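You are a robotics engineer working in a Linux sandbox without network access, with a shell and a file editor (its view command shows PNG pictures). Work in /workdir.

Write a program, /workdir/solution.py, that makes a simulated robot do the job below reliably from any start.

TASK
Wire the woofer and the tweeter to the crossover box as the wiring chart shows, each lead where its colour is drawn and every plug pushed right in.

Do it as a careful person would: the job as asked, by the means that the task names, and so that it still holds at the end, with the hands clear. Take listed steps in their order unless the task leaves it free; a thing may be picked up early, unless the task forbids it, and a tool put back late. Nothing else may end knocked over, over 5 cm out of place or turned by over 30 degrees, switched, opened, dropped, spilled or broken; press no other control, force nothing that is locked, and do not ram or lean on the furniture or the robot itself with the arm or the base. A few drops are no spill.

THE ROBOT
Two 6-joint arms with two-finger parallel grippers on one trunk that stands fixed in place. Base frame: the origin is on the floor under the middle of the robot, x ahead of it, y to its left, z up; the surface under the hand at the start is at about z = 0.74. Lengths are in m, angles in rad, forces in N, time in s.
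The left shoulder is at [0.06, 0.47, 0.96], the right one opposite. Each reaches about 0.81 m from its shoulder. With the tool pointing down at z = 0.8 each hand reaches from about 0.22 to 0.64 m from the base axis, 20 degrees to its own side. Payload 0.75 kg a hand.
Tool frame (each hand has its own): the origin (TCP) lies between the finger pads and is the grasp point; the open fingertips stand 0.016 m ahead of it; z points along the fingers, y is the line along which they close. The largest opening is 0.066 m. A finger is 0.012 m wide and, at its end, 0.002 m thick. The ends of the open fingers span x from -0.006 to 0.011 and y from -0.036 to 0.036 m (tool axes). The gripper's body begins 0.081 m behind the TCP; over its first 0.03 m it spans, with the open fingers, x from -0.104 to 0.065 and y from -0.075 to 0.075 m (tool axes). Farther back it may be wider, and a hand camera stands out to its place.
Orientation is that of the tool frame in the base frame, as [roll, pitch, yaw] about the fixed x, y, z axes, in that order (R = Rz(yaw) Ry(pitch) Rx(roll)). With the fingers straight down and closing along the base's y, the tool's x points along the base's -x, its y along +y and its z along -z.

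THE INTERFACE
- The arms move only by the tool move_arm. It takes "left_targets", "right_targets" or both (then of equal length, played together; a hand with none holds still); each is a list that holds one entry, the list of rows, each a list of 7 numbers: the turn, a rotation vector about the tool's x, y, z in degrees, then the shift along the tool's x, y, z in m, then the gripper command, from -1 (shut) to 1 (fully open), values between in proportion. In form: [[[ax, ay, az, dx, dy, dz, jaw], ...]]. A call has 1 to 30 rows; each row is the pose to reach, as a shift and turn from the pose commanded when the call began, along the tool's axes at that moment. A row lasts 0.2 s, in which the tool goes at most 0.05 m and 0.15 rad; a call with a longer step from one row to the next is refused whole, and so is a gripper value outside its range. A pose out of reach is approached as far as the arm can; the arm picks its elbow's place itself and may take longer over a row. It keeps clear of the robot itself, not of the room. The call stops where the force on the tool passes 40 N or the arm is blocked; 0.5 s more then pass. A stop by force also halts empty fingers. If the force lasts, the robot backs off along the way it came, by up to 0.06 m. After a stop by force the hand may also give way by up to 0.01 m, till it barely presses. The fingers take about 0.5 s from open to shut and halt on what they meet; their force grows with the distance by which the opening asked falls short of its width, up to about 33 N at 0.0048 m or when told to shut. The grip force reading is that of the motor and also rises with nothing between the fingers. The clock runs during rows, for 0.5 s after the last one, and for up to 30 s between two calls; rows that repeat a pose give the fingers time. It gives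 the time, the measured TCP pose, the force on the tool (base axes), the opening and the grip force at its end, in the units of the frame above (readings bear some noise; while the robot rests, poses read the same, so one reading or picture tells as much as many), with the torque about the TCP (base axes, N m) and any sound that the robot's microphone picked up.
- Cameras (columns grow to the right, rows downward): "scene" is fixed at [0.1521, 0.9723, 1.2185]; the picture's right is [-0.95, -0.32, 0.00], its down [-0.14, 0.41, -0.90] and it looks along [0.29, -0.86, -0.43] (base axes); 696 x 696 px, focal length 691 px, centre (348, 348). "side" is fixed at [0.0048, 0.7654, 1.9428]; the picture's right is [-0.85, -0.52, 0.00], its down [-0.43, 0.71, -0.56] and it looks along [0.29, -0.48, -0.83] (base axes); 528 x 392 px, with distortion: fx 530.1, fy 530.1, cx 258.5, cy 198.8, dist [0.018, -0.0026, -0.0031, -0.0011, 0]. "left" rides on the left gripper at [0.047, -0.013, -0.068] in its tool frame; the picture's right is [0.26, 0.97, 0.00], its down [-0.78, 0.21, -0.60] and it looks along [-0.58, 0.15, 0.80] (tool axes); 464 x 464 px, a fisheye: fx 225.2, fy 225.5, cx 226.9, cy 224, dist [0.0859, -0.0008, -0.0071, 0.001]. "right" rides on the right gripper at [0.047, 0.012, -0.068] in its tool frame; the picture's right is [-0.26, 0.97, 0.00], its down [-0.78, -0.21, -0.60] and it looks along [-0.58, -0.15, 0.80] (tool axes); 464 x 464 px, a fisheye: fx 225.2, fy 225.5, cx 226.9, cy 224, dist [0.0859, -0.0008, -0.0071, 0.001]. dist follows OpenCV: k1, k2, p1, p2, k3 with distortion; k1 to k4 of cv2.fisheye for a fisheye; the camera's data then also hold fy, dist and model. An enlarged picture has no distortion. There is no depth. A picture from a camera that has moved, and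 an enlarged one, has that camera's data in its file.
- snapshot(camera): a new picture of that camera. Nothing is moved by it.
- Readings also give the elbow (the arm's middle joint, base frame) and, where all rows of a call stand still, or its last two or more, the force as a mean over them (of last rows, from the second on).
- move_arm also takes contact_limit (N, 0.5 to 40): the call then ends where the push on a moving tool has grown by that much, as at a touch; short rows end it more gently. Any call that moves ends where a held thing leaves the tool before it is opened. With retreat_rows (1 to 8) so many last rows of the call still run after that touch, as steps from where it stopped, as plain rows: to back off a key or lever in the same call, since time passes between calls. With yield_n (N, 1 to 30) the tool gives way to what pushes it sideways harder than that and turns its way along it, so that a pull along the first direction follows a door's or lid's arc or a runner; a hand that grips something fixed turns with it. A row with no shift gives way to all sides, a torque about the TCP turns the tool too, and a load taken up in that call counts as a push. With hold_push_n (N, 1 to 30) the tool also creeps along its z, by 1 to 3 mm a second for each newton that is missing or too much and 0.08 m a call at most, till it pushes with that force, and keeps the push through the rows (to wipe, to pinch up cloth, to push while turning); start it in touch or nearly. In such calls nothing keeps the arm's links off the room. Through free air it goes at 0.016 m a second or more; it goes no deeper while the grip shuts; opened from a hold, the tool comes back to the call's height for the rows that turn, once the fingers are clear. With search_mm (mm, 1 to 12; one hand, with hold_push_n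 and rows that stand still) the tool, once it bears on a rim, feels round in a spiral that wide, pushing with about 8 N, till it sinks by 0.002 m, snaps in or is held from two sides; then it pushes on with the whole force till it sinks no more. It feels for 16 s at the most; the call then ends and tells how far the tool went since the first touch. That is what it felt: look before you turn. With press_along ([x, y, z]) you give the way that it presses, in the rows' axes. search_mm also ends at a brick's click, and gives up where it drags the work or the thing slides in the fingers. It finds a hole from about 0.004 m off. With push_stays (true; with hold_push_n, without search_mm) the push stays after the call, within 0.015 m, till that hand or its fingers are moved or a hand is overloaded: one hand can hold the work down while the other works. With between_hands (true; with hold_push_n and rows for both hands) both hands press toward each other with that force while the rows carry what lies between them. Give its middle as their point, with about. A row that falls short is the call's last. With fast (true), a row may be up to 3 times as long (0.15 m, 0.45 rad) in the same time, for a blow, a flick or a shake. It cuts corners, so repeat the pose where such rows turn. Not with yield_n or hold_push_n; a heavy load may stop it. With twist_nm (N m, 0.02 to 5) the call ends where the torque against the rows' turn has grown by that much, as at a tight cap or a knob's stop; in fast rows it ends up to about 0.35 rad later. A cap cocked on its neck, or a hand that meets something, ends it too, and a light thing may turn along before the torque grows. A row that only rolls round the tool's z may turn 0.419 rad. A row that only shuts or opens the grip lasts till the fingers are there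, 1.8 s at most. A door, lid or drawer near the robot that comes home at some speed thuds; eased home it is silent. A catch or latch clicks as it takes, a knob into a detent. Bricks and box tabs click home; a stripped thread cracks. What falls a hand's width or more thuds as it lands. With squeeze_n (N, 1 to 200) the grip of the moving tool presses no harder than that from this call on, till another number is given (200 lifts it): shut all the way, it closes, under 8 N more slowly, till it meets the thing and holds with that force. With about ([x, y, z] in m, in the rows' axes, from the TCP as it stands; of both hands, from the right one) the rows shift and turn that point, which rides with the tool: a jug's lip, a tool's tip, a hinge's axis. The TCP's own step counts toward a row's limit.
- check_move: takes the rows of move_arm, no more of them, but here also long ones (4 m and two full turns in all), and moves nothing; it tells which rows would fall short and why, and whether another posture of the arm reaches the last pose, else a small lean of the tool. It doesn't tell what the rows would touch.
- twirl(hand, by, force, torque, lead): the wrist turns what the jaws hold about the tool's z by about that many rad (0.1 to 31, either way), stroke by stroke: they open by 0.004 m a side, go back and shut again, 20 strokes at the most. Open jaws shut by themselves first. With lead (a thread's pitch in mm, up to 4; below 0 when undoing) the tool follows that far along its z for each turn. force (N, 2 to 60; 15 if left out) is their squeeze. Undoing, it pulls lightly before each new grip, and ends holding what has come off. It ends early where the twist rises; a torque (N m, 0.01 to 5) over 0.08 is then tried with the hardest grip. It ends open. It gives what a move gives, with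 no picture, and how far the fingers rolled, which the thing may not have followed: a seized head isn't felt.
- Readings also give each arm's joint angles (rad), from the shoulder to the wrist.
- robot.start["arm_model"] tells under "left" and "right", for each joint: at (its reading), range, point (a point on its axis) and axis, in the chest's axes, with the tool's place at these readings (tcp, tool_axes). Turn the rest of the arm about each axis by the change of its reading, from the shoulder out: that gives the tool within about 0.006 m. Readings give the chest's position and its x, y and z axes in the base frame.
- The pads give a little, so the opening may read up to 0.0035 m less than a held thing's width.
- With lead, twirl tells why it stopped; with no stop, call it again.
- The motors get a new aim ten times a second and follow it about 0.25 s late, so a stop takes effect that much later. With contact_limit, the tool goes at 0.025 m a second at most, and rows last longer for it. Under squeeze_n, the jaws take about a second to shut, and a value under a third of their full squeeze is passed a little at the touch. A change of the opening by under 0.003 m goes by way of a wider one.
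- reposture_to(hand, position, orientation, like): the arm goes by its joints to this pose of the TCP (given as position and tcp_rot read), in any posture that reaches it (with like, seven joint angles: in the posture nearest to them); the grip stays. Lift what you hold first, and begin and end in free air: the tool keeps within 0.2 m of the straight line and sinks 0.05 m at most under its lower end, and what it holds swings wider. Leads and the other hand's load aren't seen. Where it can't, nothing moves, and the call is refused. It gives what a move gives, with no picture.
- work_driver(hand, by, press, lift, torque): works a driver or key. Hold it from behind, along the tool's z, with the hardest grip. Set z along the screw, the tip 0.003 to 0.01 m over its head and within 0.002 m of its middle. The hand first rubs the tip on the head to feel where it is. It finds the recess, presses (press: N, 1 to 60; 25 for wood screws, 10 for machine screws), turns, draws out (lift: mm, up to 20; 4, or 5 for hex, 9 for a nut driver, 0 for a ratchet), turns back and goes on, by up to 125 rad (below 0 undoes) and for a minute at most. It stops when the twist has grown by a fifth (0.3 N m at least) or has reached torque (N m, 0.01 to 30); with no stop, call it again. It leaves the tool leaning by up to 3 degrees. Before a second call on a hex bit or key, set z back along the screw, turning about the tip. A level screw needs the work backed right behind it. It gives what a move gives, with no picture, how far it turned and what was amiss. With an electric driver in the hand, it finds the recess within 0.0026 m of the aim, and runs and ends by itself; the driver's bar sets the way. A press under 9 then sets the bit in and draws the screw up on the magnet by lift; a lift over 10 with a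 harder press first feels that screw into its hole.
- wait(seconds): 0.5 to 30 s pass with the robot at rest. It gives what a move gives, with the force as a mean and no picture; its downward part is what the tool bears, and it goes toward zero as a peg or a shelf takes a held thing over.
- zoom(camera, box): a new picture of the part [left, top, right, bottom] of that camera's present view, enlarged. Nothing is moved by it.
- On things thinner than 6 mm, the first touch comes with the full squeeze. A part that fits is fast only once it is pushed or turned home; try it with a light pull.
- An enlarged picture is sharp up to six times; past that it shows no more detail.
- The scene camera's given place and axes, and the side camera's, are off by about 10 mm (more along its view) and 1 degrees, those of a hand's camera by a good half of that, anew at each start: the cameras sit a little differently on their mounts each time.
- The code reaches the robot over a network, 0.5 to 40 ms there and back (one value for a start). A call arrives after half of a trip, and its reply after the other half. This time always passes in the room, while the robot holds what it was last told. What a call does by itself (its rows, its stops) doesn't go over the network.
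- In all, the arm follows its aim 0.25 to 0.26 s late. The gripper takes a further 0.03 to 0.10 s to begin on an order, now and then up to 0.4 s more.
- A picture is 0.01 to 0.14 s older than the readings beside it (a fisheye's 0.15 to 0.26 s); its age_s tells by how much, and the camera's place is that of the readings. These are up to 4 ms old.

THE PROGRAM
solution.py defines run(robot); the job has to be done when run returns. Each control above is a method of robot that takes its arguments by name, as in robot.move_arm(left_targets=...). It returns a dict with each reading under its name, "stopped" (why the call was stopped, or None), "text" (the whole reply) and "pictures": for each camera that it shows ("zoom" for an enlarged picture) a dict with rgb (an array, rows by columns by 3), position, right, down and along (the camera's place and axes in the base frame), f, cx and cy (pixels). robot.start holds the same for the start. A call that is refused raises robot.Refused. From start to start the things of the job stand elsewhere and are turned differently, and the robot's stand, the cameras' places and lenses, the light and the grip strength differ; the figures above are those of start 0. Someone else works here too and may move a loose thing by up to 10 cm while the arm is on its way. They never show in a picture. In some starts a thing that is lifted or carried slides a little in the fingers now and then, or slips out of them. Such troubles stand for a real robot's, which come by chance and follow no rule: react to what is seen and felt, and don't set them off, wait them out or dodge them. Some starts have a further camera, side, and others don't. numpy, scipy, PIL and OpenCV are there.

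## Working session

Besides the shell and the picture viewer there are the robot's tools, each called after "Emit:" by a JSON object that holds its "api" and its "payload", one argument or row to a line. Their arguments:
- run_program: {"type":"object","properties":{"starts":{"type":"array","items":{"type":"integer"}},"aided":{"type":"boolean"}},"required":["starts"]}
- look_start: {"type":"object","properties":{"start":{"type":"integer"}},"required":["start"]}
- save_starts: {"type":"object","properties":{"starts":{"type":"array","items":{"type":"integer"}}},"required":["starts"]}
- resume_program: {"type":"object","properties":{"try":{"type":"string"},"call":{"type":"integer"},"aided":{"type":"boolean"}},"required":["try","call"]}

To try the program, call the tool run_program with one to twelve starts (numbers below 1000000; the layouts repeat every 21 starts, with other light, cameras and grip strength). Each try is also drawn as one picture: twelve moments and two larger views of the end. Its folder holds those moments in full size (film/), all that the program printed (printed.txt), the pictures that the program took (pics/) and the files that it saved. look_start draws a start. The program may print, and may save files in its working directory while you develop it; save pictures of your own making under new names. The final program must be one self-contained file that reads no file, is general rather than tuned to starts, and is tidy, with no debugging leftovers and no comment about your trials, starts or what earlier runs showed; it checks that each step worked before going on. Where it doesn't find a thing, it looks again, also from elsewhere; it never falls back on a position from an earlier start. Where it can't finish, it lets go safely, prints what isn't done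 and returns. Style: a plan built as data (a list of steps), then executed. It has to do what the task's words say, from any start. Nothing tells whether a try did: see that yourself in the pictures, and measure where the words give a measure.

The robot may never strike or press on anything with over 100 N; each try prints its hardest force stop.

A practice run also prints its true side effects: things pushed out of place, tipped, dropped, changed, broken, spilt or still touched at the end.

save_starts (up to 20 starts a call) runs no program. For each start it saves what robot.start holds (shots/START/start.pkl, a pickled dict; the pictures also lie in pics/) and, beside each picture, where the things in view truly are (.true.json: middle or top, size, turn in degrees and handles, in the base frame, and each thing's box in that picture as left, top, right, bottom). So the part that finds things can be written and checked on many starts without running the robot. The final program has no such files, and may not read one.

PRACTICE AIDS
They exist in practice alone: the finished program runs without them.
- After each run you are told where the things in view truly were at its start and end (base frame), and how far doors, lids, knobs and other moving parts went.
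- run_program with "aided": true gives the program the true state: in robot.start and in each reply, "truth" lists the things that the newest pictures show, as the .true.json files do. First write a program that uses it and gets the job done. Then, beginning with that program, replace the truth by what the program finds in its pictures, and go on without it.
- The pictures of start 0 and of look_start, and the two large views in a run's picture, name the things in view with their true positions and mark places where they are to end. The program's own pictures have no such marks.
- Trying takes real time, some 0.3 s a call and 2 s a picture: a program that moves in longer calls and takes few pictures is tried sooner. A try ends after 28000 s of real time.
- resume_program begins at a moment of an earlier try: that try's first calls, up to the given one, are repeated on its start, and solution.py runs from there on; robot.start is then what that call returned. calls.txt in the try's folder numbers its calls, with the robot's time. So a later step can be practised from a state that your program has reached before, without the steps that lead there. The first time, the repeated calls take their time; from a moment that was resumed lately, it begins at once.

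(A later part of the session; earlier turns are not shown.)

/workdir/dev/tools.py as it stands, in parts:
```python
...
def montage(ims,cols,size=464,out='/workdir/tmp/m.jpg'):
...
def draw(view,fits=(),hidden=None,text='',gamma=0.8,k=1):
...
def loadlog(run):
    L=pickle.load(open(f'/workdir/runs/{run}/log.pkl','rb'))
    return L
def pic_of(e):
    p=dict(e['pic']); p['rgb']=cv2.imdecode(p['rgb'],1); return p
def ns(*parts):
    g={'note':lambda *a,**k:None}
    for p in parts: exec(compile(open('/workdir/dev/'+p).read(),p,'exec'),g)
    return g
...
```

```bash
cd /workdir/dev; cat a_vision.py
```

```text
from collections import Counter

import cv2
import numpy as np
from scipy.optimize import least_squares
from scipy.spatial.transform import Rotation

MM = 0.001
DEG = np.pi / 180
TABLE = 0.74

# ---------------------------------------------------------------- poses


def pose(shift=(0, 0, 0), turn=(0, 0, 0)):
    """A 4x4 pose from a shift and a rotation vector."""
    T = np.eye(4)
    T[:3, :3] = cv2.Rodrigues(np.array(turn, float))[0]
    T[:3, 3] = shift
    return T


def inv(T):
    return np.linalg.inv(T)


def apply(T, points):
    return np.asarray(points) @ T[:3, :3].T + T[:3, 3]


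def turn_of(T):
    return Rotation.from_matrix(T[:3, :3]).as_rotvec()


def yaw_of(T):
    return np.arctan2(T[1, 0], T[0, 0])


def level(position, yaw):
    return pose(position, (0, 0, yaw))


def unit(v):
    return v / (np.linalg.norm(v, axis=-1, keepdims=True) + 1e-12)


def grid(*axes):
    return np.stack(np.meshgrid(*axes, indexing="ij"), -1).reshape(-1, len(axes))


def span(reach, step):
    n = int(round(reach / step))
    return np.arange(-n, n + 1) * step


# ---------------------------------------------------------------- pictures


class View:
    """One picture, its lens, and the camera's pose in the room."""

    def __init__(self, picture, place):
        rgb = picture["rgb"].astype(np.float32)
        lit = rgb[rgb[..., 1] >= np.percentile(rgb[..., 1], 55)] + 1
        self.rgb = rgb / np.median(lit / lit[:, 1:2], 0)
        self.place = place
        self.focal = np.array([picture["f"], picture.get("fy", picture["f"])])
        self.centre = np.array([picture["cx"], picture["cy"]])
        self.fisheye = picture["dist"] if picture.get("model") == "fisheye" else None
        self.hidden = np.zeros(self.rgb.shape[:2], np.float32)
        if self.fisheye is not None:
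            rows, columns = np.indices(self.hidden.shape)
            self.hidden[np.hypot(columns - self.centre[0], rows - self.centre[1]) > 1.19 * self.focal[0]] = 1

    def pixels(self, points):
        """Pixels of points given in the camera's frame."""
        if self.fisheye is None:
            return points[..., :2] / np.maximum(points[..., 2:], 1e-4) * self.focal + self.centre
        radius = np.hypot(points[..., 0], points[..., 1]) + 1e-12
        angle = np.arctan2(radius, points[..., 2])
        bent = angle * np.polyval([*self.fisheye[::-1], 1], np.minimum(angle, 1.3) ** 2)
        return points[..., :2] * (bent / radius)[..., None] * self.focal + self.centre

    def project(self, points):
        return self.pixels(apply(inv(self.place), points))

    def ray(self, pixel):
        """The unit direction, in the room, in which a pixel looks."""
        flat = (np.asarray(pixel, float) - self.centre) / self.focal
        if self.fisheye is not None:
            bent = angle = np.linalg.norm(flat) + 1e-9
            for _ in range(8):
                angle = bent / np.polyval([*self.fisheye[::-1], 1], angle ** 2)
            flat = flat * np.tan(min(angle, 1.5)) / bent
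        return self.place[:3, :3] @ unit(np.r_[flat, 1])

    def channel(self, weights, blur=0.9):
        return cv2.GaussianBlur(self.rgb @ np.array(weights, np.float32), (0, 0), blur)


def sample(image, pixels):
    """Image values at an array of pixels; NaN outside the picture."""
    flat = (pixels - 0.5).astype(np.float32).reshape(-1, 2)
    rows = np.resize(flat, (len(flat) // 1024 + 1, 1024, 2))
    values = cv2.remap(image, rows, None, cv2.INTER_LINEAR, borderValue=(np.nan,) * 4)
    return values.reshape(-1, *image.shape[2:])[:len(flat)].reshape(pixels.shape[:-1] + image.shape[2:])


def hull_mask(view, solids, margin=0):
    """The pixels covered by convex solids, each given by its corners in the room."""
    mask = np.zeros(view.rgb.shape[:2], np.uint8)
    for corners in solids:
        between = (corners[:, None] + corners[None]).reshape(-1, 3) / 2
        pixels = np.clip(view.project(between) - 0.5, -3000, 3000)
        cv2.fillConvexPoly(mask, cv2.convexHull(np.round(pixels).astype(np.int32)), 1)
    return cv2.dilate(mask, np.ones((2 * margin + 1,) * 2, np.uint8)).astype(np.float32)


def find_edges(image, pixels, normals, reach, contrast):
    """Along each normal, the place of the steepest rise within reach, and whether there is one."""
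    steps = np.arange(-reach - 1, reach + 1.01, 0.5)
    profile = sample(image, pixels[:, None] + steps[None, :, None] * normals[:, None])
    rise = np.nan_to_num(profile[:, 2:] - profile[:, :-2])
    favour = 1 - 0.4 * (steps[2:-2] / reach) ** 2
    best = np.argmax(rise[:, 1:-1] * favour, axis=1) + 1
    before, peak, after = (rise[np.arange(len(rise)), best + k] for k in (-1, 0, 1))
    nudge = np.clip(0.5 * (before - after) / np.minimum(before - 2 * peak + after, -1e-6), -1, 1)
    found = (peak > contrast) & (peak >= 0.97 * np.maximum(before, after))
    return pixels + (steps[best + 1] + 0.5 * nudge)[:, None] * normals, found


class Fit:
    """A model's pose, refined until its outline lies on the picture's edges.

    outline(T) yields (points, pixel normals, image) for the model at pose T; the image rises
    across the edge along the normals. The pose is start @ pose(x), with spread as the prior on x.
    """

    def __init__(self, view, outline, start, spread, reaches, first=None, contrast=3.0):
        spread = np.array(spread, float)
        x = np.zeros(6) if first is None else np.array(first, float)
        to_camera = inv(view.place) @ start
        for reach in reaches:
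            T = start @ pose(x[:3], x[3:])
            parts = []
            for points, normals, image in outline(T):
                pixels = view.project(apply(T, points))
                seen = sample(view.hidden, pixels) < 0.5
                edges, found = find_edges(image, pixels, normals, reach, contrast)
                parts.append((points, normals, edges, seen, found & seen))
            points, normals, edges, seen, found = (np.concatenate(p) for p in zip(*parts))

            def misses(x):
                return np.sum((view.pixels(apply(to_camera @ pose(x[:3], x[3:]), points)) - edges) * normals, 1)

            for _ in range(4):
                miss = misses(x)
                slope = np.stack([(misses(x + step) - miss) / 1e-6 for step in np.eye(6) * 1e-6], 1)
                weight = found / (1 + (miss / (0.3 * reach)) ** 2) ** 2 / max(0.3 * reach, 0.8) ** 2
                knowledge = slope.T @ (slope * weight[:, None]) + np.diag(spread ** -2)
                x = x - np.linalg.solve(knowledge, slope.T @ (weight * miss) + x / spread ** 2)
        self.pose = start @ pose(x[:3], x[3:])
        self.change = x
        self.points, self.seen = points, seen
        self.good = found & (np.abs(misses(x)) < 0.45 * reaches[-1])
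        self.share = self.good.sum() / max(seen.sum(), 1)
        self.covariance = np.linalg.inv(knowledge)


def flat_normals(view, T, points, tangents, outward):
    """Pixel normals of model edges, pointing the way that outward does."""
    at = view.project(apply(T, points))
    along = view.project(apply(T, points + 1e-4 * tangents)) - at
    normals = unit(np.c_[along[:, 1], -along[:, 0]])
    away = view.project(apply(T, points + 1e-4 * outward)) - at
    return normals * np.sign(np.sum(normals * away, 1))[:, None]


# ---------------------------------------------------------------- the fingers

# One finger in the tool frame, y counted outward from its pad: three straight edges of its
# outline with the side on which they are free, and two convex solids that cover it.
FINGER_EDGES = MM * np.array([[[8.64, 0, 16.04], [-1.1, 0, 16.04]],
                              [[-1.1, 0, 16.04], [-17.37, 4.38, -30.7]],
                              [[13.15, 11.24, -5.7], [8.64, 2.15, 16.04]]])
FINGER_FREE = np.array([[0, -1, 0], [0, -1, 0], [0, 1, 1]])
FINGER_SOLIDS = [MM * np.array([[8.64, 0, 16], [-1.1, 0, 16], [8.64, 2.2, 16], [-1.1, 2.2, 16], [-25.5, 6.6, -54],
                                [-25.5, 24, -54], [19.5, 4.8, -36], [19.5, 23, -36]]),
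                 MM * np.array([[x, y, z] for x, z in ((19, -33), (26, -38), (29, -45), (29, -53), (24, -64), (14, -80),
                                                       (-22, -80), (-25, -52))
                                for y in (0.1 * (16 - z), 23.5)])]


def both_fingers(points, opening):
    right = points + [0, opening / 2, 0]
    return [right, right * [1, -1, 1]]


def finger_solids(tool, opening):
    return [apply(tool, s) for solid in FINGER_SOLIDS for s in both_fingers(solid, opening)]


def calibrate_mount(picture, nominal, opening):
    """The camera's true pose in the tool frame, from where the fingers show; None if they don't."""
    view = View(picture, np.eye(4))
    image = view.channel((0.34, 0.33, 0.33))
    ends = np.concatenate(both_fingers(FINGER_EDGES, opening))
    share = np.linspace(0.12, 0.88, 14)[None, :, None]
    on_tool = (ends[:, :1] * (1 - share) + ends[:, 1:] * share).reshape(-1, 3)
    points = apply(inv(nominal), on_tool)
    tangents = np.repeat(unit(ends[:, 1] - ends[:, 0]), 14, 0) @ nominal[:3, :3]
    outward = np.repeat(np.r_[FINGER_FREE, FINGER_FREE * [1, -1, 1]], 14, 0) @ nominal[:3, :3]

    def outline(T):
        return [(points, flat_normals(view, T, points, tangents, outward), image)]

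    shifts = grid(span(12 * MM, MM), span(12 * MM, MM), span(21 * MM, 1.5 * MM))
    pixels = view.pixels(points[None] + shifts[:, None])
    step = outline(np.eye(4))[0][1] * view.focal[0] / 110
    score = np.nansum(np.clip(sample(image, pixels + step) - sample(image, pixels - step), -50, 50), 1)
    fit = Fit(view, outline, np.eye(4), [6 * MM] * 3 + [0.5 * DEG] * 3, (6, 3, 2, 1.5),
              first=np.r_[shifts[np.argmax(score)], 0, 0, 0])
    return nominal @ inv(fit.pose) if fit.share > 0.7 else None


# ---------------------------------------------------------------- a pair of sockets

# The pair's frame lies on the panel midway between its sockets: x into the box, y left, z up.
SOCKET_HEIGHT = 0.039
SOCKET_SIDE = 26 * MM
DISC = 11 * MM


def pair_marks():
    """Points and outward normals on the two discs and on the + and - printed under them."""
    points, outward = [], []
    for side in (1, -1):
        for angle in np.linspace(0, 2 * np.pi, 48, endpoint=False):
            outward.append(np.array([0, np.cos(angle), np.sin(angle)]))
            points.append([0, side * SOCKET_SIDE, 0] + DISC * outward[-1])
        middle = np.array([0, side * SOCKET_SIDE, -24 * MM])
        y, z = np.eye(3)[1:]
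        for along, across in ((y, z), (z, y))[:2 if side > 0 else 1]:
            for s in (1, -1):
                for t in (-4.8, -3, 3, 4.8):
                    points.append(middle + MM * (t * along + 1.3 * s * across))
                    outward.append(s * across)
                for t in (-0.3, 0.3):
                    points.append(middle + MM * (6 * s * along + t * across))
                    outward.append(s * along)
    return np.array(points), np.array(outward)


MARKS, MARKS_OUT = pair_marks()
ON_RED_DISC = np.arange(len(MARKS)) < 48


def pair_scores(view, poses, gap=1.3 * MM):
    """How well each pose lays the pair's marks on dark-to-light edges, from 0 to 1."""
    in_camera = inv(view.place) @ poses

    def at(points):
        return view.pixels(points @ in_camera[:, :3, :3].transpose(0, 2, 1) + in_camera[:, None, :3, 3])

    rgb = cv2.GaussianBlur(view.rgb, (0, 0), 0.7) + 8
    inner, outer = sample(rgb, at(MARKS - gap * MARKS_OUT)), sample(rgb, at(MARKS + gap * MARKS_OUT))
    edge = np.clip(np.log(outer[..., 1] / inner[..., 1]) / 0.45, -1, 1)
    red = np.log(inner[..., 0] / inner[..., 1] * outer[..., 1] / outer[..., 0]) > 0.35
    edge = np.where(red == ON_RED_DISC, edge, np.minimum(edge, 0))
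    seen = sample(view.hidden, at(MARKS)) < 0.5
    return np.nansum(edge * seen, 1) / np.maximum(seen.sum(1), 0.4 * len(MARKS))


def fit_pair(view, guess, spread, first=None):
    image = view.channel((0, 1, 0))
    tangents = np.cross(MARKS_OUT, [1, 0, 0])
    scale = view.focal[0] / np.linalg.norm(guess[:3, 3] - view.place[:3, 3])

    def outline(T):
        return [(MARKS, flat_normals(view, T, MARKS, tangents, MARKS_OUT), image)]

    reaches = [max(r * MM * scale, 1.5) for r in (2.5, 1.5, 0.8, 0.4, 0.3)]
    return Fit(view, outline, guess, spread, reaches, first)


def find_pairs(view):
    """Every pair of sockets that the picture shows, as fits."""
    rgb = cv2.GaussianBlur(view.rgb, (0, 0), 0.7) + 8
    red = (rgb[..., 0] > 1.9 * rgb[..., 1]) & (rgb[..., 0] > 1.7 * rgb[..., 2]) & (view.hidden < 0.5)
    eye, fits = view.place[:3, 3], []
    for contour in cv2.findContours(red.astype(np.uint8), cv2.RETR_EXTERNAL, cv2.CHAIN_APPROX_NONE)[0]:
        if cv2.contourArea(contour) < 25:
            continue
        middle, sizes, _ = cv2.minAreaRect(contour)
        ray = view.ray(np.add(middle, 0.5))
        width = np.linalg.norm(view.ray(np.add(middle, [0.5 + max(sizes) / 2, 0.5])) - ray) * 2
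        if min(sizes) < 0.3 * max(sizes) or ray[0] < 0.2:
            continue
        poses = []
        for distance in 2 * DISC / width * np.exp(span(0.3, 0.04)):
            spot = eye + distance * ray
            if abs(spot[2] - TABLE - SOCKET_HEIGHT) < 0.02 + 0.1 * distance:
                poses += [level(spot, yaw) @ pose(turn=(roll, 0, 0)) @ pose((0, -SOCKET_SIDE, 0))
                          for yaw in span(30 * DEG, 7.5 * DEG) for roll in span(6 * DEG, 2 * DEG)]
        if not poses:
            continue
        scores = pair_scores(view, np.array(poses))
        if scores.max() > 0.4:
            fit = fit_pair(view, poses[np.argmax(scores)], [0.03] * 3 + [6 * DEG, 6 * DEG, 15 * DEG])
            if fit.good.sum() > 0.55 * len(MARKS):
                fits.append(fit)
    return fits


# ---------------------------------------------------------------- a plug

# The plug's frame lies in the front face of its barrel: x along the pin, z up.
PIN = 18 * MM
BARREL = 30 * MM
HALF_WIDTH = 6 * MM
GOLD = (-0.5, -0.5, 1)
# Channel weights in which each colour is darker than the table.
COLOURS = {"red": (-1, 0.5, 0.5), "black": (0.34, 0.33, 0.33), "yellow": GOLD, "blue": (0.8, 0.2, -1)}


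def ring(x, radius, squareness=2.0):
    angle = np.linspace(0, 2 * np.pi, 24, endpoint=False)
    c, s = np.cos(angle), np.sin(angle)
    r = radius / (np.abs(c) ** squareness + np.abs(s) ** squareness) ** (1 / squareness)
    return MM * np.c_[np.full(24, x), r * c, r * s]


PLUG_SOLIDS = [np.r_[ring(0, 5.3, 4), ring(-0.7, 6, 4), ring(-29.3, 6, 4), ring(-30, 5.3, 4)],
               np.r_[ring(-30, 3.8), ring(-40, 2.7)],
               np.r_[ring(0, 1.7), ring(16.5, 1.7), ring(18, 1.0)]]
CABLE_END = np.r_[ring(-36, 2.2), ring(-42, 3.5)]


def plug_outline(view, colour):
    """The outline function of a plug: the rim of the union of its barrel, sleeve and pin."""
    images = [view.channel(COLOURS[colour])] * 2 + [view.channel(GOLD)]

    def outline(T):
        corners = [view.project(apply(T, solid)).astype(np.float32) for solid in [*PLUG_SOLIDS, CABLE_END]]
        rims = [cv2.convexHull(c, returnPoints=False)[:, 0] for c in corners]
        parts = []
        for k, (solid, image) in enumerate(zip(PLUG_SOLIDS, images)):
            loop = np.r_[rims[k], rims[k][0]]
            way = np.r_[0, np.cumsum(np.linalg.norm(np.diff(corners[k][loop], axis=0), axis=1))]
            marks = np.linspace(0, way[-1], (90, 36, 44)[k], endpoint=False) + 1e-3
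            side = np.searchsorted(way, marks) - 1
            share = ((marks - way[side]) / np.diff(way)[side])[:, None]
            points = solid[loop[side]] * (1 - share) + solid[loop[side + 1]] * share
            along = corners[k][loop[side + 1]] - corners[k][loop[side]]
            normals = unit(np.c_[along[:, 1], -along[:, 0]])
            pixels = view.project(apply(T, points))
            free = [all(cv2.pointPolygonTest(corners[j][rims[j]], tuple(p), True) < -1.5
                        for j in range(len(corners)) if j != k) for p in pixels]
            parts.append((points[free], normals[free], image))
        return parts

    return outline


def fit_plug(view, colour, guess, spread, first=None, reach=2.5 * MM):
    scale = view.focal[0] / np.linalg.norm(guess[:3, 3] - view.place[:3, 3])
    reaches = [max(r * scale, 1.5) for r in (reach, 1.5 * MM, 0.8 * MM, 0.6 * MM, 0.5 * MM)]
    return Fit(view, plug_outline(view, colour), guess, spread, reaches, first, contrast=1.5)


def tint(rgb, colour, size):
    """How much each pixel looks like a colour, from 0 to 1; black is what is darker than all within size."""
    r, g, b = np.moveaxis(np.nan_to_num(rgb) + 8, -1, 0)
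    if colour == "black":
        top = np.maximum(np.maximum(r, g), b)
        around = cv2.morphologyEx(top, cv2.MORPH_CLOSE, np.ones((size, size), np.uint8))
        value = np.minimum(0.75 - top / around, np.minimum(np.minimum(r, g), b) / top - 0.68)
    elif colour == "red":
        value = np.minimum(0.74 - np.maximum(g, b) / r, b / g - 0.65)
    elif colour == "yellow":
        value = np.minimum(0.8 - b / g, g / r - 0.66)
    else:
        value = 0.78 - r / b
    return np.clip(0.5 + 5 * value, 0, 1).astype(np.float32)


def best_plug_pose(view, colour, poses, shifts):
    """The score, up to about 1, and the pose at which a plug's outline best parts its colour from the rest."""
    scale = view.focal[0] / np.linalg.norm(poses[0][:3, 3] - view.place[:3, 3])
    body = tint(view.rgb, colour, 2 * int(18 * MM * scale) + 1)
    maps = [body, body, tint(view.rgb, "yellow", 0)]
    outline, best = plug_outline(view, colour), (-1, None)
    fan = np.c_[grid(np.arange(0, 12, 3), span(6, 1.5)), np.zeros(36)].reshape(4, 9, 3) * MM
    for T in poses:
        score = 0
        for (points, normals, _), image, gap in zip(outline(T), maps, (2.0, 1.8, 1.5)):
            pixels = view.project(apply(T, points)[None] + shifts[:, None])
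            step = normals * max(gap * MM * scale, 1.0)
            drop = np.nan_to_num(sample(image, pixels - step) - sample(image, pixels + step))
            score += np.sum(drop * (sample(view.hidden, pixels) < 0.5), 1) / 130
        T = pose(shifts[np.argmax(score)]) @ T
        behind, ahead = (np.nan_to_num(sample(body, view.project(apply(T, fan + [x, 0, 0])))).max(1).mean()
                         for x in (-56 * MM, PIN + 8 * MM))
        if score.max() + 0.15 * (behind - ahead) > best[0]:
            best = score.max() + 0.15 * (behind - ahead), T
    return best


def find_plugs(view, colours, on_bench):
    """The plugs that lie where on_bench(points) allows, as (colour, score, fit)."""
    step, height, eye = 1.5 * MM, TABLE + HALF_WIDTH, view.place[:3, 3]
    reach = span(1.5 * (eye[2] - height), step)
    spots = np.c_[grid(reach, reach) + eye[:2], np.full(len(reach) ** 2, height)]
    pixels = view.project(spots).reshape(len(reach), -1, 2)
    usable = (sample(view.hidden, pixels) < 0.5) & on_bench(spots).reshape(len(reach), -1)
    from_above, found = sample(view.rgb, pixels), []
    shifts = grid(span(6 * MM, 1.5 * MM), span(6 * MM, 1.5 * MM), [0])
    for colour in colours:
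        mask = ((tint(from_above, colour, 25) > 0.5) & usable).astype(np.uint8)
        mask = cv2.morphologyEx(mask, cv2.MORPH_CLOSE, np.ones((3, 3), np.uint8))
        mask = cv2.morphologyEx(mask, cv2.MORPH_OPEN, cv2.getStructuringElement(cv2.MORPH_ELLIPSE, (7, 7)))
        count, labels = cv2.connectedComponents(mask)
        for label in range(1, count):
            blob = spots[labels.ravel() == label]
            if not 120e-6 < len(blob) * step ** 2 < 1400e-6:
                continue
            longest = np.linalg.eigh(np.cov(blob[:, :2].T))[1][:, 1]
            yaws = np.arctan2(longest[1], longest[0]) + np.r_[span(30, 7.5), 180 + span(30, 7.5)] * DEG
            poses = [level(blob.mean(0), yaw) @ pose((BARREL / 2, 0, 0)) for yaw in yaws]
            score, guess = best_plug_pose(view, colour, poses, shifts)
            if score > 0.4:
                spread = [5 * MM, 5 * MM, 2 * MM, 3 * DEG, 2 * DEG, 10 * DEG]
                found.append((colour, score, fit_plug(view, colour, guess, spread)))
    return found


# ---------------------------------------------------------------- the chart


def read_chart(view, crossover):
    """The colour drawn at each socket from left to right, or None.

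    A level line across the chart just under its sockets meets eight strokes, two of each colour.
    """
    across, up = span(0.24, MM)[::-1], np.arange(0.03, 0.35, MM)
    spots = apply(crossover, np.insert(grid(up, across)[:, ::-1], 0, 0.25, axis=1))
    pixels = view.project(spots).reshape(len(up), len(across), 2)
    rgb, clear = sample(view.rgb, pixels), sample(view.hidden, pixels) < 0.5
    strokes = {colour: (tint(rgb, colour, 15) > 0.5) & clear for colour in COLOURS}
    chromatic = np.any([mask for colour, mask in strokes.items() if colour != "black"], 0)
    strokes["black"] &= cv2.dilate(chromatic.astype(np.uint8), np.ones((5, 7), np.uint8)) == 0
    votes = Counter()
    for row in range(len(up)):
        met = []
        for colour, mask in strokes.items():
            ends = np.flatnonzero(np.diff(np.r_[0, mask[row], 0])).reshape(-1, 2)
            met += [(first, colour) for first, last in ends if 2 <= last - first <= 12]
        order = tuple(colour for _, colour in sorted(met))
        if sorted(order) == sorted(2 * list(COLOURS)):
            votes[order] += 1
    ranked = votes.most_common(2) + [(None, 0)] * 2
    return ranked[0][0] if ranked[0][1] >= max(4, 3 * ranked[1][1]) else None
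```

```bash
cd /workdir/dev; cat b_arm.py c_bench.py
```

```text
# ---------------------------------------------------------------- an arm

JOINTS = [0, 1, 3, 4, 5, 6]
FRICTION = np.array([2.5, 16, 6.5, 2, 3, 2]) * 1e-3
FULL_OPENING = 66 * MM
WRIST = 0.2
HAND_DOWN = np.diag([-1.0, 1, -1, 1])


def hand_pose(position, yaw=0.0, pitch=0.0, lean=0.0):
    """The fingers down, then pitched ahead, leant about the heading, and turned to it."""
    return level(position, yaw) @ pose(turn=(lean, 0, 0)) @ pose(turn=(0, -pitch, 0)) @ HAND_DOWN


def shifted(T, by):
    return pose(by) @ T


def between(start, goal, pace, turn_pace):
    """Even steps from start (left out) to goal."""
    shift, turn = goal[:3, 3] - start[:3, 3], turn_of(inv(start) @ goal)
    count = max(1, int(np.ceil(max(np.linalg.norm(shift) / pace, np.linalg.norm(turn) / turn_pace))))
    return [shifted(start @ pose(turn=turn * k / count), shift * k / count) for k in range(1, count + 1)]


class Arm:
    """An arm with its camera. Poses are the tool's true ones, as far as the joints' offsets are known."""

    def __init__(self, robot, side):
        self.robot, self.side = robot, side
        self.outward = 1 if side == "left" else -1
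        model, chest = robot.start["arm_model"][side], np.array(robot.start["chest position"])
        self.zero = np.array(model["at"])[JOINTS]
        self.limits = np.array(model["range"])[JOINTS]
        self.points = np.array(model["point"])[JOINTS] + chest
        self.axes = unit(np.array(model["axis"])[JOINTS])
        self.tool_zero = pose(model["tcp"] + chest, Rotation.from_matrix(np.transpose(model["tool_axes"])).as_rotvec())
        turn = Rotation.from_euler("xyz", [-36.6, 0, 90 - 14.8 * self.outward], degrees=True)
        self.mount = pose(MM * np.array([47.4, -12.5 * self.outward, -67.5]), turn.as_rotvec())
        self.lens = View(robot.start["pictures"][side], np.eye(4))
        self.offsets = np.zeros(6)
        self.sag = np.zeros(6)
        self.friction = FRICTION.copy()
        self.heading = np.zeros(6)
        self.jaw = 1.0
        self.take(robot.start)
        self.command = self.read_pose

    def forward(self, angles):
        """The tool's pose at these joint angles, and its Jacobian."""
        T, axes, points = np.eye(4), [], []
        for axis, point, angle in zip(self.axes, self.points, angles - self.zero):
            axes.append(T[:3, :3] @ axis)
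            points.append(apply(T, point))
            link = pose(turn=axis * angle)
            link[:3, 3] = point - link[:3, :3] @ point
            T = T @ link
        T = T @ self.tool_zero
        return T, np.r_[np.cross(axes, T[:3, 3] - points).T, np.transpose(axes)]

    def inverse(self, goal, angles):
        """The joint angles for a pose, sought from the given ones."""
        for _ in range(30):
            T, slope = self.forward(angles)
            miss = np.r_[goal[:3, 3] - T[:3, 3], turn_of(goal @ inv(T))]
            if np.abs(miss).max() < 1e-5:
                break
            step = np.linalg.solve(slope.T @ slope + 1e-5 * np.eye(6), slope.T @ miss)
            angles = angles + step / max(1, np.abs(step).max() / 0.4)
        return angles

    def take(self, reply):
        self.reply = reply
        turn = Rotation.from_euler("xyz", reply[self.side + "_tcp_rot"])
        self.read_pose = pose(reply[self.side + "_position"], turn.as_rotvec())
        self.read = self.inverse(self.read_pose, np.array(reply[self.side + "_joint angles"])[JOINTS])
        self.opening = reply[self.side + "_grip_width"]

    @property
    def tool(self):
        return self.forward(self.read + self.offsets)[0]

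    def send(self, commands, rest=0, **options):
        """Plays commanded poses, then rests for so many rows; False if the arm was stopped."""
        path = [self.command]
        for command in commands:
            path += between(path[-1], command, 0.045, 0.135)
        path = path[1:] + path[-1:] * rest
        for first in range(0, len(path), 30):
            steps = [inv(self.command) @ T for T in path[first:first + 30]]
            rows = [[*(turn_of(T) / DEG).tolist(), *T[:3, 3].tolist(), self.jaw] for T in steps]
            self.take(self.robot.move_arm(**{self.side + "_targets": [rows]}, **options))
            self.command = self.command @ steps[-1]
            note("send", side=self.side, command=self.command, read=self.read, reply=self.reply, options=options, n=len(rows))  #DEV
            if self.reply["stopped"]:
                self.command, self.heading = self.read_pose, np.zeros(6)
                return False
        return True

    def orders(self, goals, pace):
        """The commands that lead through the goals, each joint led by as much as friction holds it back."""
        angles, at, commands = self.read + self.offsets, self.tool, []
        for goal in goals:
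            for T in between(at, goal, pace, max(3 * pace, 0.03)):
                before, angles = angles, self.inverse(T, angles)
                self.heading = np.where(np.abs(angles - before) > 4e-4, np.sign(angles - before), self.heading)
                commands.append(self.forward(angles - self.offsets + self.sag + self.heading * self.friction)[0])
            at = goal
        return commands

    def go(self, *goals, opening=None, pace=0.03, rest=2):
        """Moves along straight lines through the goals; False if the arm was stopped."""
        if opening is not None:
            self.jaw = float(2 * opening / FULL_OPENING - 1)
        heading, read = self.heading, self.read
        if not self.send(self.orders(goals, pace), rest):
            return False
        lag = self.inverse(self.command, self.read) - self.read
        short = (lag - self.sag) * self.heading - self.friction
        if np.abs(self.read - read).max() < 0.03:
            learnt = self.friction + (heading * self.heading < 0) * short * [0.1, 0.4, 0.2, 0.1, 0.1, 0.1]
            self.friction = np.clip(learnt, FRICTION / 2, FRICTION * 1.6)
        self.sag = lag - self.heading * self.friction
        note("go", side=self.side, goal=goals[-1], tool=self.tool, heading=self.heading, lag=lag, friction=self.friction, want=self.inverse(goals[-1], self.read + self.offsets) - self.offsets, read=self.read)  #DEV
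        return True

    def settle(self, goal, point, within, tries=6):
        """Creeps to the goal till a point of the tool is that near to its place."""
        for _ in range(tries):
            if np.linalg.norm(apply(goal, point) - apply(self.tool, point)) < within:
                return True
            self.go(goal, pace=0.003, rest=1)
        return False

    def posture(self, goal):
        """The joint angles for a pose, with the elbow up and the wrist bent down."""
        way = apply(goal, (0, 0, -WRIST)) - self.points[1]
        waist = -np.arctan2(way[1], way[0])
        roll = (waist + np.arctan2(-goal[0, 1], goal[1, 1]) + np.pi) % (2 * np.pi) - np.pi
        return self.inverse(goal, np.array([waist, 0.3, 1.5, 0, 1.1, roll]))

    def strain(self, goal):
        """0 for a pose that the arm takes with ease, over 1 for one that it should not try."""
        stretch = (np.linalg.norm(apply(goal, (0, 0, -WRIST)) - self.points[1]) - 0.55) / 0.045
        if stretch > 1:
            return stretch ** 2
        angles = self.posture(goal)
        room = np.minimum(angles - self.limits[:, 0], self.limits[:, 1] - angles).min()
        return max(0, stretch, (0.5 - angles[4]) / 0.35, (0.3 - room) / 0.2) ** 2

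    def travel(self, goal, height, opening=None):
        """Goes up to that height, across, and down to the goal, turning the way that the joints can."""
        start = self.tool
        first, last = (shifted(T, (0, 0, max(0, height - T[2, 3]))) for T in (start, goal))
        goals = [first]
        for share in (0.25, 0.5, 0.75):
            T = self.forward((self.read + self.offsets) * (1 - share) + self.posture(last) * share)[0]
            T[:3, 3] = first[:3, 3] * (1 - share) + last[:3, 3] * share
            goals += [T] * bool(np.linalg.norm(turn_of(inv(start) @ goal)) > 0.6)
        return self.go(*goals, last, goal, opening=opening)

    def grip(self, opening, rest=4):
        self.jaw = float(2 * opening / FULL_OPENING - 1)
        self.send([self.command], rest)

    def look(self, at=None, size=0.0):
        """A new view from the hand's camera, enlarged to size about a point if one is given."""
        place = self.tool @ self.mount
        if at is None:
            picture = self.robot.snapshot(camera=self.side)["pictures"][self.side]
        else:
            half = np.clip(self.lens.focal[0] * size / 2 / np.linalg.norm(at - place[:3, 3]), 40, 150)
            middle = np.clip(self.lens.pixels(apply(inv(place), at)), half, len(self.lens.rgb) - half)
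            box = np.r_[middle - half, middle + half].round().astype(int).tolist()
            picture = self.robot.zoom(camera=self.side, box=box)["pictures"]["zoom"]
        view = View(picture, place)
        view.hidden += hull_mask(view, finger_solids(self.tool, self.opening), 1)
        note("look", side=self.side, view=view, tool=self.tool, read=self.read, opening=self.opening, mount=self.mount, offsets=self.offsets)  #DEV
        return view


# ---------------------------------------------------------------- the boxes


def upright(T):
    """The pose of a pair of sockets, set level and at its known height."""
    return level([*T[:2, 3], TABLE + SOCKET_HEIGHT], yaw_of(T))


def group_sightings(sightings):
    """The sightings in groups of one pair each, from left to right."""
    groups = []
    for sighting in sorted(sightings, key=lambda s: -s.pose[1, 3]):
        if not groups or groups[-1][-1].pose[1, 3] - sighting.pose[1, 3] > 0.055:
            groups.append([])
        groups[-1].append(sighting)
    return groups


class Sighting:
    """A pair of sockets as one arm saw it."""

    def __init__(self, arm, fit):
        self.arm, self.read, self.from_tool = arm, arm.read, inv(arm.tool) @ fit.pose
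        floor = np.diag(np.r_[[0.5 * MM] * 3, [0.15 * DEG] * 3] ** 2)
        self.weight = np.linalg.cholesky(np.linalg.inv(fit.covariance + floor)).T

    @property
    def pose(self):
        return self.arm.forward(self.read + self.arm.offsets)[0] @ self.from_tool


def calibrate(arms, sightings):
    """Sets the joints' offsets so that all sightings agree; gives the pairs from left to right."""
    groups = group_sightings(sightings)
    weights = np.array([s.weight for group in groups for s in group])

    def unpack(x):
        for arm, offsets in zip(arms, x[:12].reshape(2, 6)):
            arm.offsets = offsets
        return [level([px, py, TABLE + SOCKET_HEIGHT], yaw) for px, py, yaw in x[12:].reshape(-1, 3)]

    def misses(x):
        gaps = np.array([inv(pair) @ s.pose for pair, group in zip(unpack(x), groups) for s in group])
        gaps = np.c_[gaps[:, :3, 3], Rotation.from_matrix(gaps[:, :3, :3]).as_rotvec()]
        return np.r_[np.einsum("nij,nj->ni", weights, gaps).ravel(), x[:12] / 0.03]

    first = [arm.offsets for arm in arms] + [[*g[0].pose[:2, 3], yaw_of(g[0].pose)] for g in groups]
    return unpack(least_squares(misses, np.concatenate(first), x_scale=0.01, loss="soft_l1", f_scale=2, ftol=1e-3).x)
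```

```bash
cd /workdir/dev; cat d_job.py x_exp2.py z_dev.py tools.py
```

```text
# ---------------------------------------------------------------- the job

CLEAR = TABLE + 0.125
GRIP_BACK = 17 * MM
NAMES = [box + pole for box in ("woofer", "LOW", "HIGH", "tweeter") for pole in (" +", " -")]


class Trouble(Exception):
    """A step did not work; the text says what was seen or felt."""


def plug_in_hand(pitch):
    """A plug's pose in the frame of a tool that takes it from the table at this pitch."""
    pad = np.array([3.4 * MM, 0, 16 * MM - (5.6 * MM - 5.2 * MM * np.sin(pitch)) / np.cos(pitch)])
    return pose(pad) @ inv(hand_pose((-GRIP_BACK, 0, 0), pitch=pitch))


def lying(T):
    """The pose of a plug, set flat on the table."""
    return level([*T[:2, 3], TABLE + HALF_WIDTH], yaw_of(T))


def middle(plug):
    return apply(plug, (-BARREL / 2, 0, 0))


class Job:
    def __init__(self, robot):
        self.robot = robot
        self.arms = [Arm(robot, "left"), Arm(robot, "right")]
        self.working = None
        self.pairs = []
        self.chart = None
        self.loose = {colour: [] for colour in COLOURS}
        self.seated = set()

    # ------------------------------------------------------------ getting about

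    def park(self, arm):
        arm.travel(hand_pose((0.32, 0.44 * arm.outward, 0.97), pitch=10 * DEG), CLEAR + 0.03, FULL_OPENING)

    def use(self, arm):
        """Makes room for this arm."""
        if self.working not in (None, arm):
            self.park(self.working)
        self.working = arm
        return arm

    def socket(self, index):
        return self.pairs[index // 2] @ pose((0, SOCKET_SIDE * (1 - 2 * (index % 2)), 0))

    def seated_solids(self):
        return [apply(self.socket(index), solid * [1, 1.3, 1.3]) for index in self.seated for solid in PLUG_SOLIDS[:2]]

    def on_bench(self, points):
        """Which points lie on the open table before the boxes."""
        free = (np.abs(points[:, 1]) < 0.65) & (points[:, 0] > 0.15)
        for pair in self.pairs:
            local = apply(inv(pair), points)
            free &= (local[:, 0] < -2 * MM) | (np.abs(local[:, 1]) > 0.11)
        return free & (points[:, 0] < max(pair[0, 3] for pair in self.pairs) + 0.06)

    # ------------------------------------------------------------ looking round

    def calibrate_cameras(self):
        for arm in self.arms:
            self.park(arm)
            for turn in (0, 25, -25):
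                mount = calibrate_mount(self.robot.snapshot(camera=arm.side)["pictures"][arm.side], arm.mount, arm.opening)
                if mount is not None:
                    arm.mount = mount
                    break
                arm.go(arm.tool @ pose(turn=(0, 0, turn * DEG)))
            else:
                raise Trouble(f"the {arm.side} camera does not show its fingers")

    def find_boxes(self):
        sightings = []
        for arm in self.arms:
            self.use(arm)
            for y in (0.29, 0.07):
                arm.travel(hand_pose((0.36, y * arm.outward, 0.88), pitch=42 * DEG), CLEAR, FULL_OPENING)
                for side in (0.075, -0.075):
                    view = arm.look(np.array([0.52, y * arm.outward + side, TABLE + SOCKET_HEIGHT]), 0.26)
                    sightings += [Sighting(arm, fit) for fit in find_pairs(view)]
        if len(group_sightings(sightings)) != 4:
            raise Trouble("the four pairs of sockets are not all in sight")
        self.pairs = calibrate(self.arms, sightings)
        for arm in self.arms[::-1]:
            for pair in self.pairs[::-arm.outward]:
                spot = pair @ hand_pose((-0.085, 0, 0.05), pitch=22 * DEG)
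                if arm.strain(spot) < 1:
                    self.use(arm).travel(spot, CLEAR)
                    sightings += [Sighting(arm, fit) for fit in find_pairs(arm.look(pair[:3, 3] - (0, 0, 0.01), 0.14))]
        self.pairs = calibrate(self.arms, sightings)
        note("pairs", pairs=self.pairs, n=len(sightings), offsets=[a.offsets for a in self.arms])  #DEV

    def find_wiring(self):
        crossover = upright((self.pairs[1] + self.pairs[2]) / 2)
        for arm in sorted(self.arms, key=lambda arm: -arm.outward * crossover[1, 3]):
            for back, yaw in ((0.14, 0), (0.2, 8), (0.2, -8)):
                spot = crossover @ hand_pose((-back, -0.02 * arm.outward, 0.14), (yaw - 5 * arm.outward) * DEG, 35 * DEG)
                self.use(arm).travel(spot, CLEAR, FULL_OPENING)
                self.chart = read_chart(arm.look(apply(crossover, (0.25, 0, 0.13)), 0.48), crossover)
                if self.chart:
                    return
        raise Trouble("the wiring chart could not be read")

    def plugs_in(self, view, colours):
        view.hidden += hull_mask(view, self.seated_solids(), 1)
        found = find_plugs(view, colours, self.on_bench)
        note("plugs", found=[(c, s, f.pose, f.share) for c, s, f in found], fits=[(f.pose, f.points, f.good, f.seen) for _, _, f in found])  #DEV
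        return [(colour, score, fit.pose) for colour, score, fit in found if fit.share > 0.45]

    def find_leads(self):
        found = []
        for arm in sorted(self.arms, key=lambda arm: arm is not self.working):
            for y in (0.06, 0.24, 0.42):
                self.use(arm).travel(hand_pose((0.31, y * arm.outward, 0.93), pitch=12 * DEG), CLEAR, FULL_OPENING)
                found += self.plugs_in(arm.look(), COLOURS)
        self.loose = {colour: [] for colour in COLOURS}
        for colour, _, plug in sorted(found, key=lambda f: -f[1]):
            known = self.loose[colour]
            if len(known) < 2 and all(np.linalg.norm(middle(plug) - middle(other)) > 0.022 for other in known):
                known.append(lying(plug))
        note("loose", loose=self.loose)  #DEV

    # ------------------------------------------------------------ one plug

    def best_hold(self, plug, index):
        """The (cost, arm, pitch, lean) with which the plug is most easily taken and put into that socket."""
        choices = []
        for arm in self.arms:
            for pitch in np.array([14, 19, 24, 30, 36]) * DEG:
                tool = inv(plug_in_hand(pitch))
                taking = max(arm.strain(shifted(plug @ tool, (0, 0, lift))) for lift in (0, 0.11))
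                for lean in np.array([0, 10, 20]) * DEG * -arm.outward if taking < 4 else []:
                    seated = self.socket(index) @ pose((5 * MM, 0, 0), (lean, 0, 0)) @ tool
                    putting = max(arm.strain(shifted(seated, by)) for by in ((0, 0, 0), (-0.03, 0, 0.05)))
                    choices.append((taking + putting + 1.2 * pitch ** 2 + 2 * lean ** 2, arm, pitch, lean))
        return min(choices, key=lambda choice: choice[0])

    def refind(self, arm, colour, plug, size):
        """The plug of that colour that now lies nearest to where it was."""
        found = [T for _, _, T in self.plugs_in(arm.look(middle(plug), size), [colour])]
        if not found:
            raise Trouble(f"the {colour} plug is not where it lay")
        return min(found, key=lambda T: np.linalg.norm(middle(T) - middle(plug)))

    def take(self, arm, colour, plug, pitch):
        """Picks the plug up; gives its pose in the tool frame."""
        held = plug_in_hand(pitch)
        arm.travel(shifted(plug @ inv(held), (0, 0, 0.06)), CLEAR, 40 * MM)
        plug = self.refind(arm, colour, plug, 0.15)
        plug = level(plug[:3, 3], yaw_of(plug))
        arm.go(shifted(plug @ inv(held), (0, 0, 0.02)), opening=28 * MM, pace=0.015)
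        plug = self.refind(arm, colour, plug, 0.085)
        plug = level(plug[:3, 3], yaw_of(plug))
        arm.go(plug @ inv(held), pace=0.006, rest=0)
        arm.settle(plug @ inv(held), middle(held), 1.5 * MM, 3)
        view = arm.look(middle(plug), 0.075)
        fit = fit_plug(view, colour, plug, [2 * MM] * 3 + [2 * DEG, 1 * DEG, 3 * DEG])
        note("fit", what="down", fits=[(fit.pose, fit.points, fit.good, fit.seen)], held=inv(arm.tool) @ fit.pose, share=fit.share)  #DEV
        held = inv(arm.tool) @ fit.pose
        arm.grip(0)
        arm.go(shifted(arm.tool, (0, 0, 0.05)), pace=0.012)
        return self.check_hold(arm, colour, held)

    def check_hold(self, arm, colour, held, view=None):
        """The plug's pose in the tool frame, as a picture shows it."""
        if not 9 * MM < arm.opening < 13.5 * MM:
            raise Trouble(f"the fingers are {arm.opening / MM:.0f} mm apart, which is not the width of a plug")
        pitch = np.arctan2(held[2, 0], -held[0, 0])
        held = pose(held[:3, 3] * [1, 0, 1]) @ inv(hand_pose((0, 0, 0), pitch=pitch))
        guess = arm.tool @ held
        view = view or arm.look(apply(guess, (-0.012, 0, 0)), 0.065)
        fit = fit_plug(view, colour, guess, [3 * MM, 0.3 * MM, 2 * MM, 2 * DEG, 4 * DEG, 0.7 * DEG], reach=2 * MM)
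        note("fit", what="hold", fits=[(fit.pose, fit.points, fit.good, fit.seen)], held=inv(arm.tool) @ fit.pose, share=fit.share, cov=fit.covariance)  #DEV
        return inv(arm.tool) @ fit.pose

    def sight_pair(self, arm, index, reach, size):
        """Finds the pair with this socket again, within reach of where it was."""
        pair = self.pairs[index // 2]
        view = arm.look(pair[:3, 3] - (0, 0, 0.01), size)
        view.hidden += hull_mask(view, self.seated_solids(), 1)
        shifts = grid(span(reach, 1.5 * MM), span(reach, 1.5 * MM), span(3 * MM, 1.5 * MM))
        scores = pair_scores(view, np.array([pair @ pose(shift) for shift in shifts]))
        fit = fit_pair(view, pair, [5 * MM, 5 * MM, 2 * MM, 0.5 * DEG, 0.5 * DEG, 2 * DEG], np.r_[shifts[np.argmax(scores)], 0, 0, 0])
        note("fit", what="pair", fits=[(fit.pose, fit.points, fit.good, fit.seen)], change=fit.change, share=fit.share, cov=fit.covariance, score=scores.max())  #DEV
        if fit.good.sum() < 40:
            raise Trouble(f"the socket {NAMES[index]} is not where it was")
        self.pairs[index // 2] = fit.pose


def run(robot):
    job = Job(robot)
    job.calibrate_cameras(); job.find_boxes(); job.find_wiring(); job.find_leads()
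    print(job.chart, {c: len(v) for c, v in job.loose.items()})
    for index, k in ((3, 1), (4, 0)):
        colour = job.chart[index]
        plug = sorted(job.loose[colour], key=lambda T: -T[1, 3])[k]
        cost, arm, pitch, lean = job.best_hold(plug, index)
        print(colour, cost, arm.side, pitch / DEG, lean / DEG)
        job.use(arm)
        held = job.take(arm, colour, plug, pitch)

        def at(x, y=0, z=0):
            return job.socket(index) @ pose((x - PIN, y, z), (lean, 0, 0)) @ inv(held)

        def tip():
            return apply(inv(job.socket(index)) @ arm.tool @ held, (PIN, 0, 0)) / MM

        arm.travel(at(-0.04, 0, 0.075), CLEAR)
        job.sight_pair(arm, index, 0.015, 0.16)
        arm.go(at(-0.008, 0, 0.045), pace=0.015)
        job.sight_pair(arm, index, 0.004, 0.11)
        held = job.check_hold(arm, colour, held)
        for dy, dz in ((4, 0), (3, 0), (0, 2.5), (2, 0), (0, -2), (0, 0)):
            arm.go(at(-0.005, dy * MM, dz * MM), pace=0.01, rest=0)
            arm.settle(at(-0.005, dy * MM, dz * MM), apply(held, (PIN, 0, 0)), 1.0 * MM, 5)
            a = tip()
            arm.send([], 1)
            arm.look(job.socket(index)[:3, 3], 0.07)
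            goal = at(0.007, dy * MM, dz * MM)
            arm.send(arm.orders([goal], 0.003), 2)
            print(dy, dz, "before", a, "after", tip(), arm.reply[arm.side + "_wrist_force"], arm.reply["stopped"])
            arm.look(job.socket(index)[:3, 3], 0.07)
            held = job.check_hold(arm, colour, held)
            if tip()[0] > 4 and (dy or dz):
                print("in")
        for x in (0.012, 0.016, 0.019, 0.022, 0.025, 0.028):
            arm.send(arm.orders([at(x)], 0.003)[-1:], 2)
            print(x, tip(), arm.reply[arm.side + "_wrist_force"], arm.reply["stopped"], [l for l in arm.reply["text"].split("\n") if ":" not in l or "sound" in l])
            arm.look(job.socket(index)[:3, 3], 0.07)
        arm.send(arm.orders([at(0.018)], 0.003)[-1:], 2)
        arm.grip(26 * MM)
        arm.look(job.socket(index)[:3, 3], 0.09)
        arm.go(shifted(arm.tool, (-0.005, 0, 0.05)), pace=0.015)
        arm.look(job.socket(index)[:3, 3], 0.12)
        job.seated.add(index)
    job.park(arm)

#DEV-BEGIN
import pickle, traceback, copy
np.set_printoptions(linewidth=200, suppress=True, precision=1)
LOG = []
LAST = {}


def note(kind, **what):
    if "reply" in what:
        what["reply"] = {k: v for k, v in what["reply"].items() if k not in ("pictures", "truth", "arm_model")}
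    if "view" in what:
        what.pop("view")
        what.update(pic=LAST["pic"], truth=LAST["truth"])
    LOG.append(dict(kind=kind, call=LAST.get("n", 0), **copy.deepcopy(what)))


class Spy:
    def __init__(self, robot):
        self.r, self.start, self.Refused = robot, robot.start, robot.Refused

    def __getattr__(self, name):
        def call(**kw):
            reply = getattr(self.r, name)(**kw)
            LAST["n"] = LAST.get("n", 0) + 1
            if reply.get("pictures"):
                pic = dict(list(reply["pictures"].values())[0])
                pic["rgb"] = cv2.imencode(".png", pic["rgb"])[1]
                LAST.update(pic=pic, truth=reply.get("truth"))
            return reply
        return call


_run = run


def run(robot):
    note("start", start={k: v for k, v in robot.start.items() if k != "pictures"})
    try:
        _run(Spy(robot))
    except Exception:
        print(traceback.format_exc())
    pickle.dump(LOG, open("log.pkl", "wb"))
#DEV-END
import sys, pickle, json, glob, os
sys.path.insert(0,'/workdir/dev')
from PIL import Image
import numpy as np, cv2
np.set_printoptions(linewidth=200,suppress=True,precision=2)
def loadpic(path):
    p=json.load(open(path+'.json')); p['rgb']=np.array(Image.open(path+'.png').convert('RGB')); return p
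def given(p):
    T=np.eye(4); u,_,v=np.linalg.svd(np.array([p['right'],p['down'],p['along']],float).T); T[:3,:3]=u@v; T[:3,3]=p['position']; return T
def montage(ims,cols,size=464,out='/workdir/tmp/m.jpg'):
    o=[]
    for im in ims:
        im=np.clip(im,0,255).astype(np.uint8)
        if im.ndim==2: im=np.dstack([im]*3)
        h,w=im.shape[:2]; k=size/max(h,w)
        im=cv2.resize(im,(int(w*k),int(h*k)),interpolation=cv2.INTER_AREA if k<1 else cv2.INTER_CUBIC)
        c=np.zeros((size,size,3),np.uint8); c[:im.shape[0],:im.shape[1]]=im; o.append(c)
    while len(o)%cols: o.append(np.zeros_like(o[0]))
    Image.fromarray(np.vstack([np.hstack(o[i:i+cols]) for i in range(0,len(o),cols)])).save(out,quality=88)
def draw(view,fits=(),hidden=None,text='',gamma=0.8,k=1):
    im=(255*(view.rgb/255)**gamma).astype(np.uint8).copy()
    if k!=1: im=cv2.resize(im,None,fx=k,fy=k,interpolation=cv2.INTER_CUBIC)
    if hidden is not None:
        cv2.drawContours(im,[(c*k).astype(np.int32) for c in cv2.findContours((hidden>.5).astype(np.uint8),cv2.RETR_LIST,cv2.CHAIN_APPROX_NONE)[0]],-1,(255,0,255),1)
    for f in fits:
        q=view.project(f.points@f.pose[:3,:3].T+f.pose[:3,3])*k
        for p,g,s in zip(q,f.good,f.seen):
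            if np.all(np.abs(p)<5000): cv2.circle(im,(int((p[0]-.5)*16),int((p[1]-.5)*16)),14,(0,255,0) if g else (255,128,0) if s else (0,200,255),-1,cv2.LINE_AA,4)
    for i,t in enumerate(text.split('\n')): cv2.putText(im,t,(3,13+14*i),0,0.42,(0,0,0),3); cv2.putText(im,t,(3,13+14*i),0,0.42,(255,255,0),1)
    return im
def loadlog(run):
    L=pickle.load(open(f'/workdir/runs/{run}/log.pkl','rb'))
    return L
def pic_of(e):
    p=dict(e['pic']); p['rgb']=cv2.imdecode(p['rgb'],1); return p
def ns(*parts):
    g={'note':lambda *a,**k:None}
    for p in parts: exec(compile(open('/workdir/dev/'+p).read(),p,'exec'),g)
    return g
def plot(series,xl,yl,title='',size=300,lines=False):
    im=np.full((size,size,3),255,np.uint8)
    f=lambda x,y:(int((x-xl[0])/(xl[1]-xl[0])*size),int(size-(y-yl[0])/(yl[1]-yl[0])*size))
    cv2.line(im,f(0,yl[0]),f(0,yl[1]),(180,)*3); cv2.line(im,f(xl[0],0),f(xl[1],0),(180,)*3); cv2.rectangle(im,(0,0),(size-1,size-1),(0,0,0))
    cols=[(255,0,0),(0,0,255),(0,160,0),(200,120,0),(160,0,160),(0,160,160)]
    for k,(X,Y) in enumerate(series):
        P=[f(np.clip(x,*xl),np.clip(y,*yl)) for x,y in zip(X,Y)]
        for p in P: cv2.circle(im,p,2,cols[k%6],-1)
        if lines: cv2.polylines(im,[np.array(P)],False,cols[k%6])
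    cv2.putText(im,title,(3,12),0,.4,(0,0,0)); return im
```

```bash
cd /workdir/dev; cat > t12.py <<'E'
from tools import *
g=ns('a_vision.py','b_arm.py','c_bench.py','d_job.py')
L=loadlog('007_start0')
looks=[e for e in L if e['kind']=='look']
ims=[]
for e in looks[-3:]:
    v=g['View'](pic_of(e),e['tool']@e['mount'])
    v.hidden+=g['hull_mask'](v,g['finger_solids'](e['tool'],e['opening']),1)
    ims.append(draw(v,hidden=v.hidden,text=str(e['call'])))
    print(e['tool'][:3,3], v.rgb.shape, v.focal)
for e in L[-8:]:
    print(e['kind'], e.get('found'))
montage(ims,3,500)
E
python3 t12.py; cat ../runs/007_start0/printed.txt | tail -20; ls ../runs/007_start0
```

```text
[ 0.31 -0.42  0.93] (464, 464, 3) [225.2 225.5]
[0.42 0.2  0.82] (464, 464, 3) [280.5 280.5]
[0.38 0.26 0.78] (464, 464, 3) [487.6 487.6]
send None
go None
look None
plugs [('black', np.float32(0.62948453), array([[ 0.8 , -0.6 ,  0.02,  0.39],
       [ 0.6 ,  0.8 , -0.  ,  0.27],
       [-0.01,  0.01,  1.  ,  0.74],
       [ 0.  ,  0.  ,  0.  ,  1.  ]]), np.float64(0.7413793103448276))]
send None
go None
look None
plugs []
('red', 'black', 'red', 'black', 'yellow', 'blue', 'blue', 'yellow') {'red': 2, 'black': 2, 'yellow': 2, 'blue': 2}
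black 0.07164601713383385 left 14.0 -0.0
Traceback (most recent call last):
  File "solution.py", line 976, in run
    _run(Spy(robot))
    ~~~~^^^^^^^^^^^^
  File "solution.py", line 900, in run
    held = job.take(arm, colour, plug, pitch)
  File "solution.py", line 852, in take
    plug = self.refind(arm, colour, plug, 0.085)
  File "solution.py", line 842, in refind
    raise Trouble(f"the {colour} plug is not where it lay")
<run_path>.Trouble: the black plug is not where it lay

calls.txt
film
film.png
log.pkl
pics
printed.txt
solution.py
```

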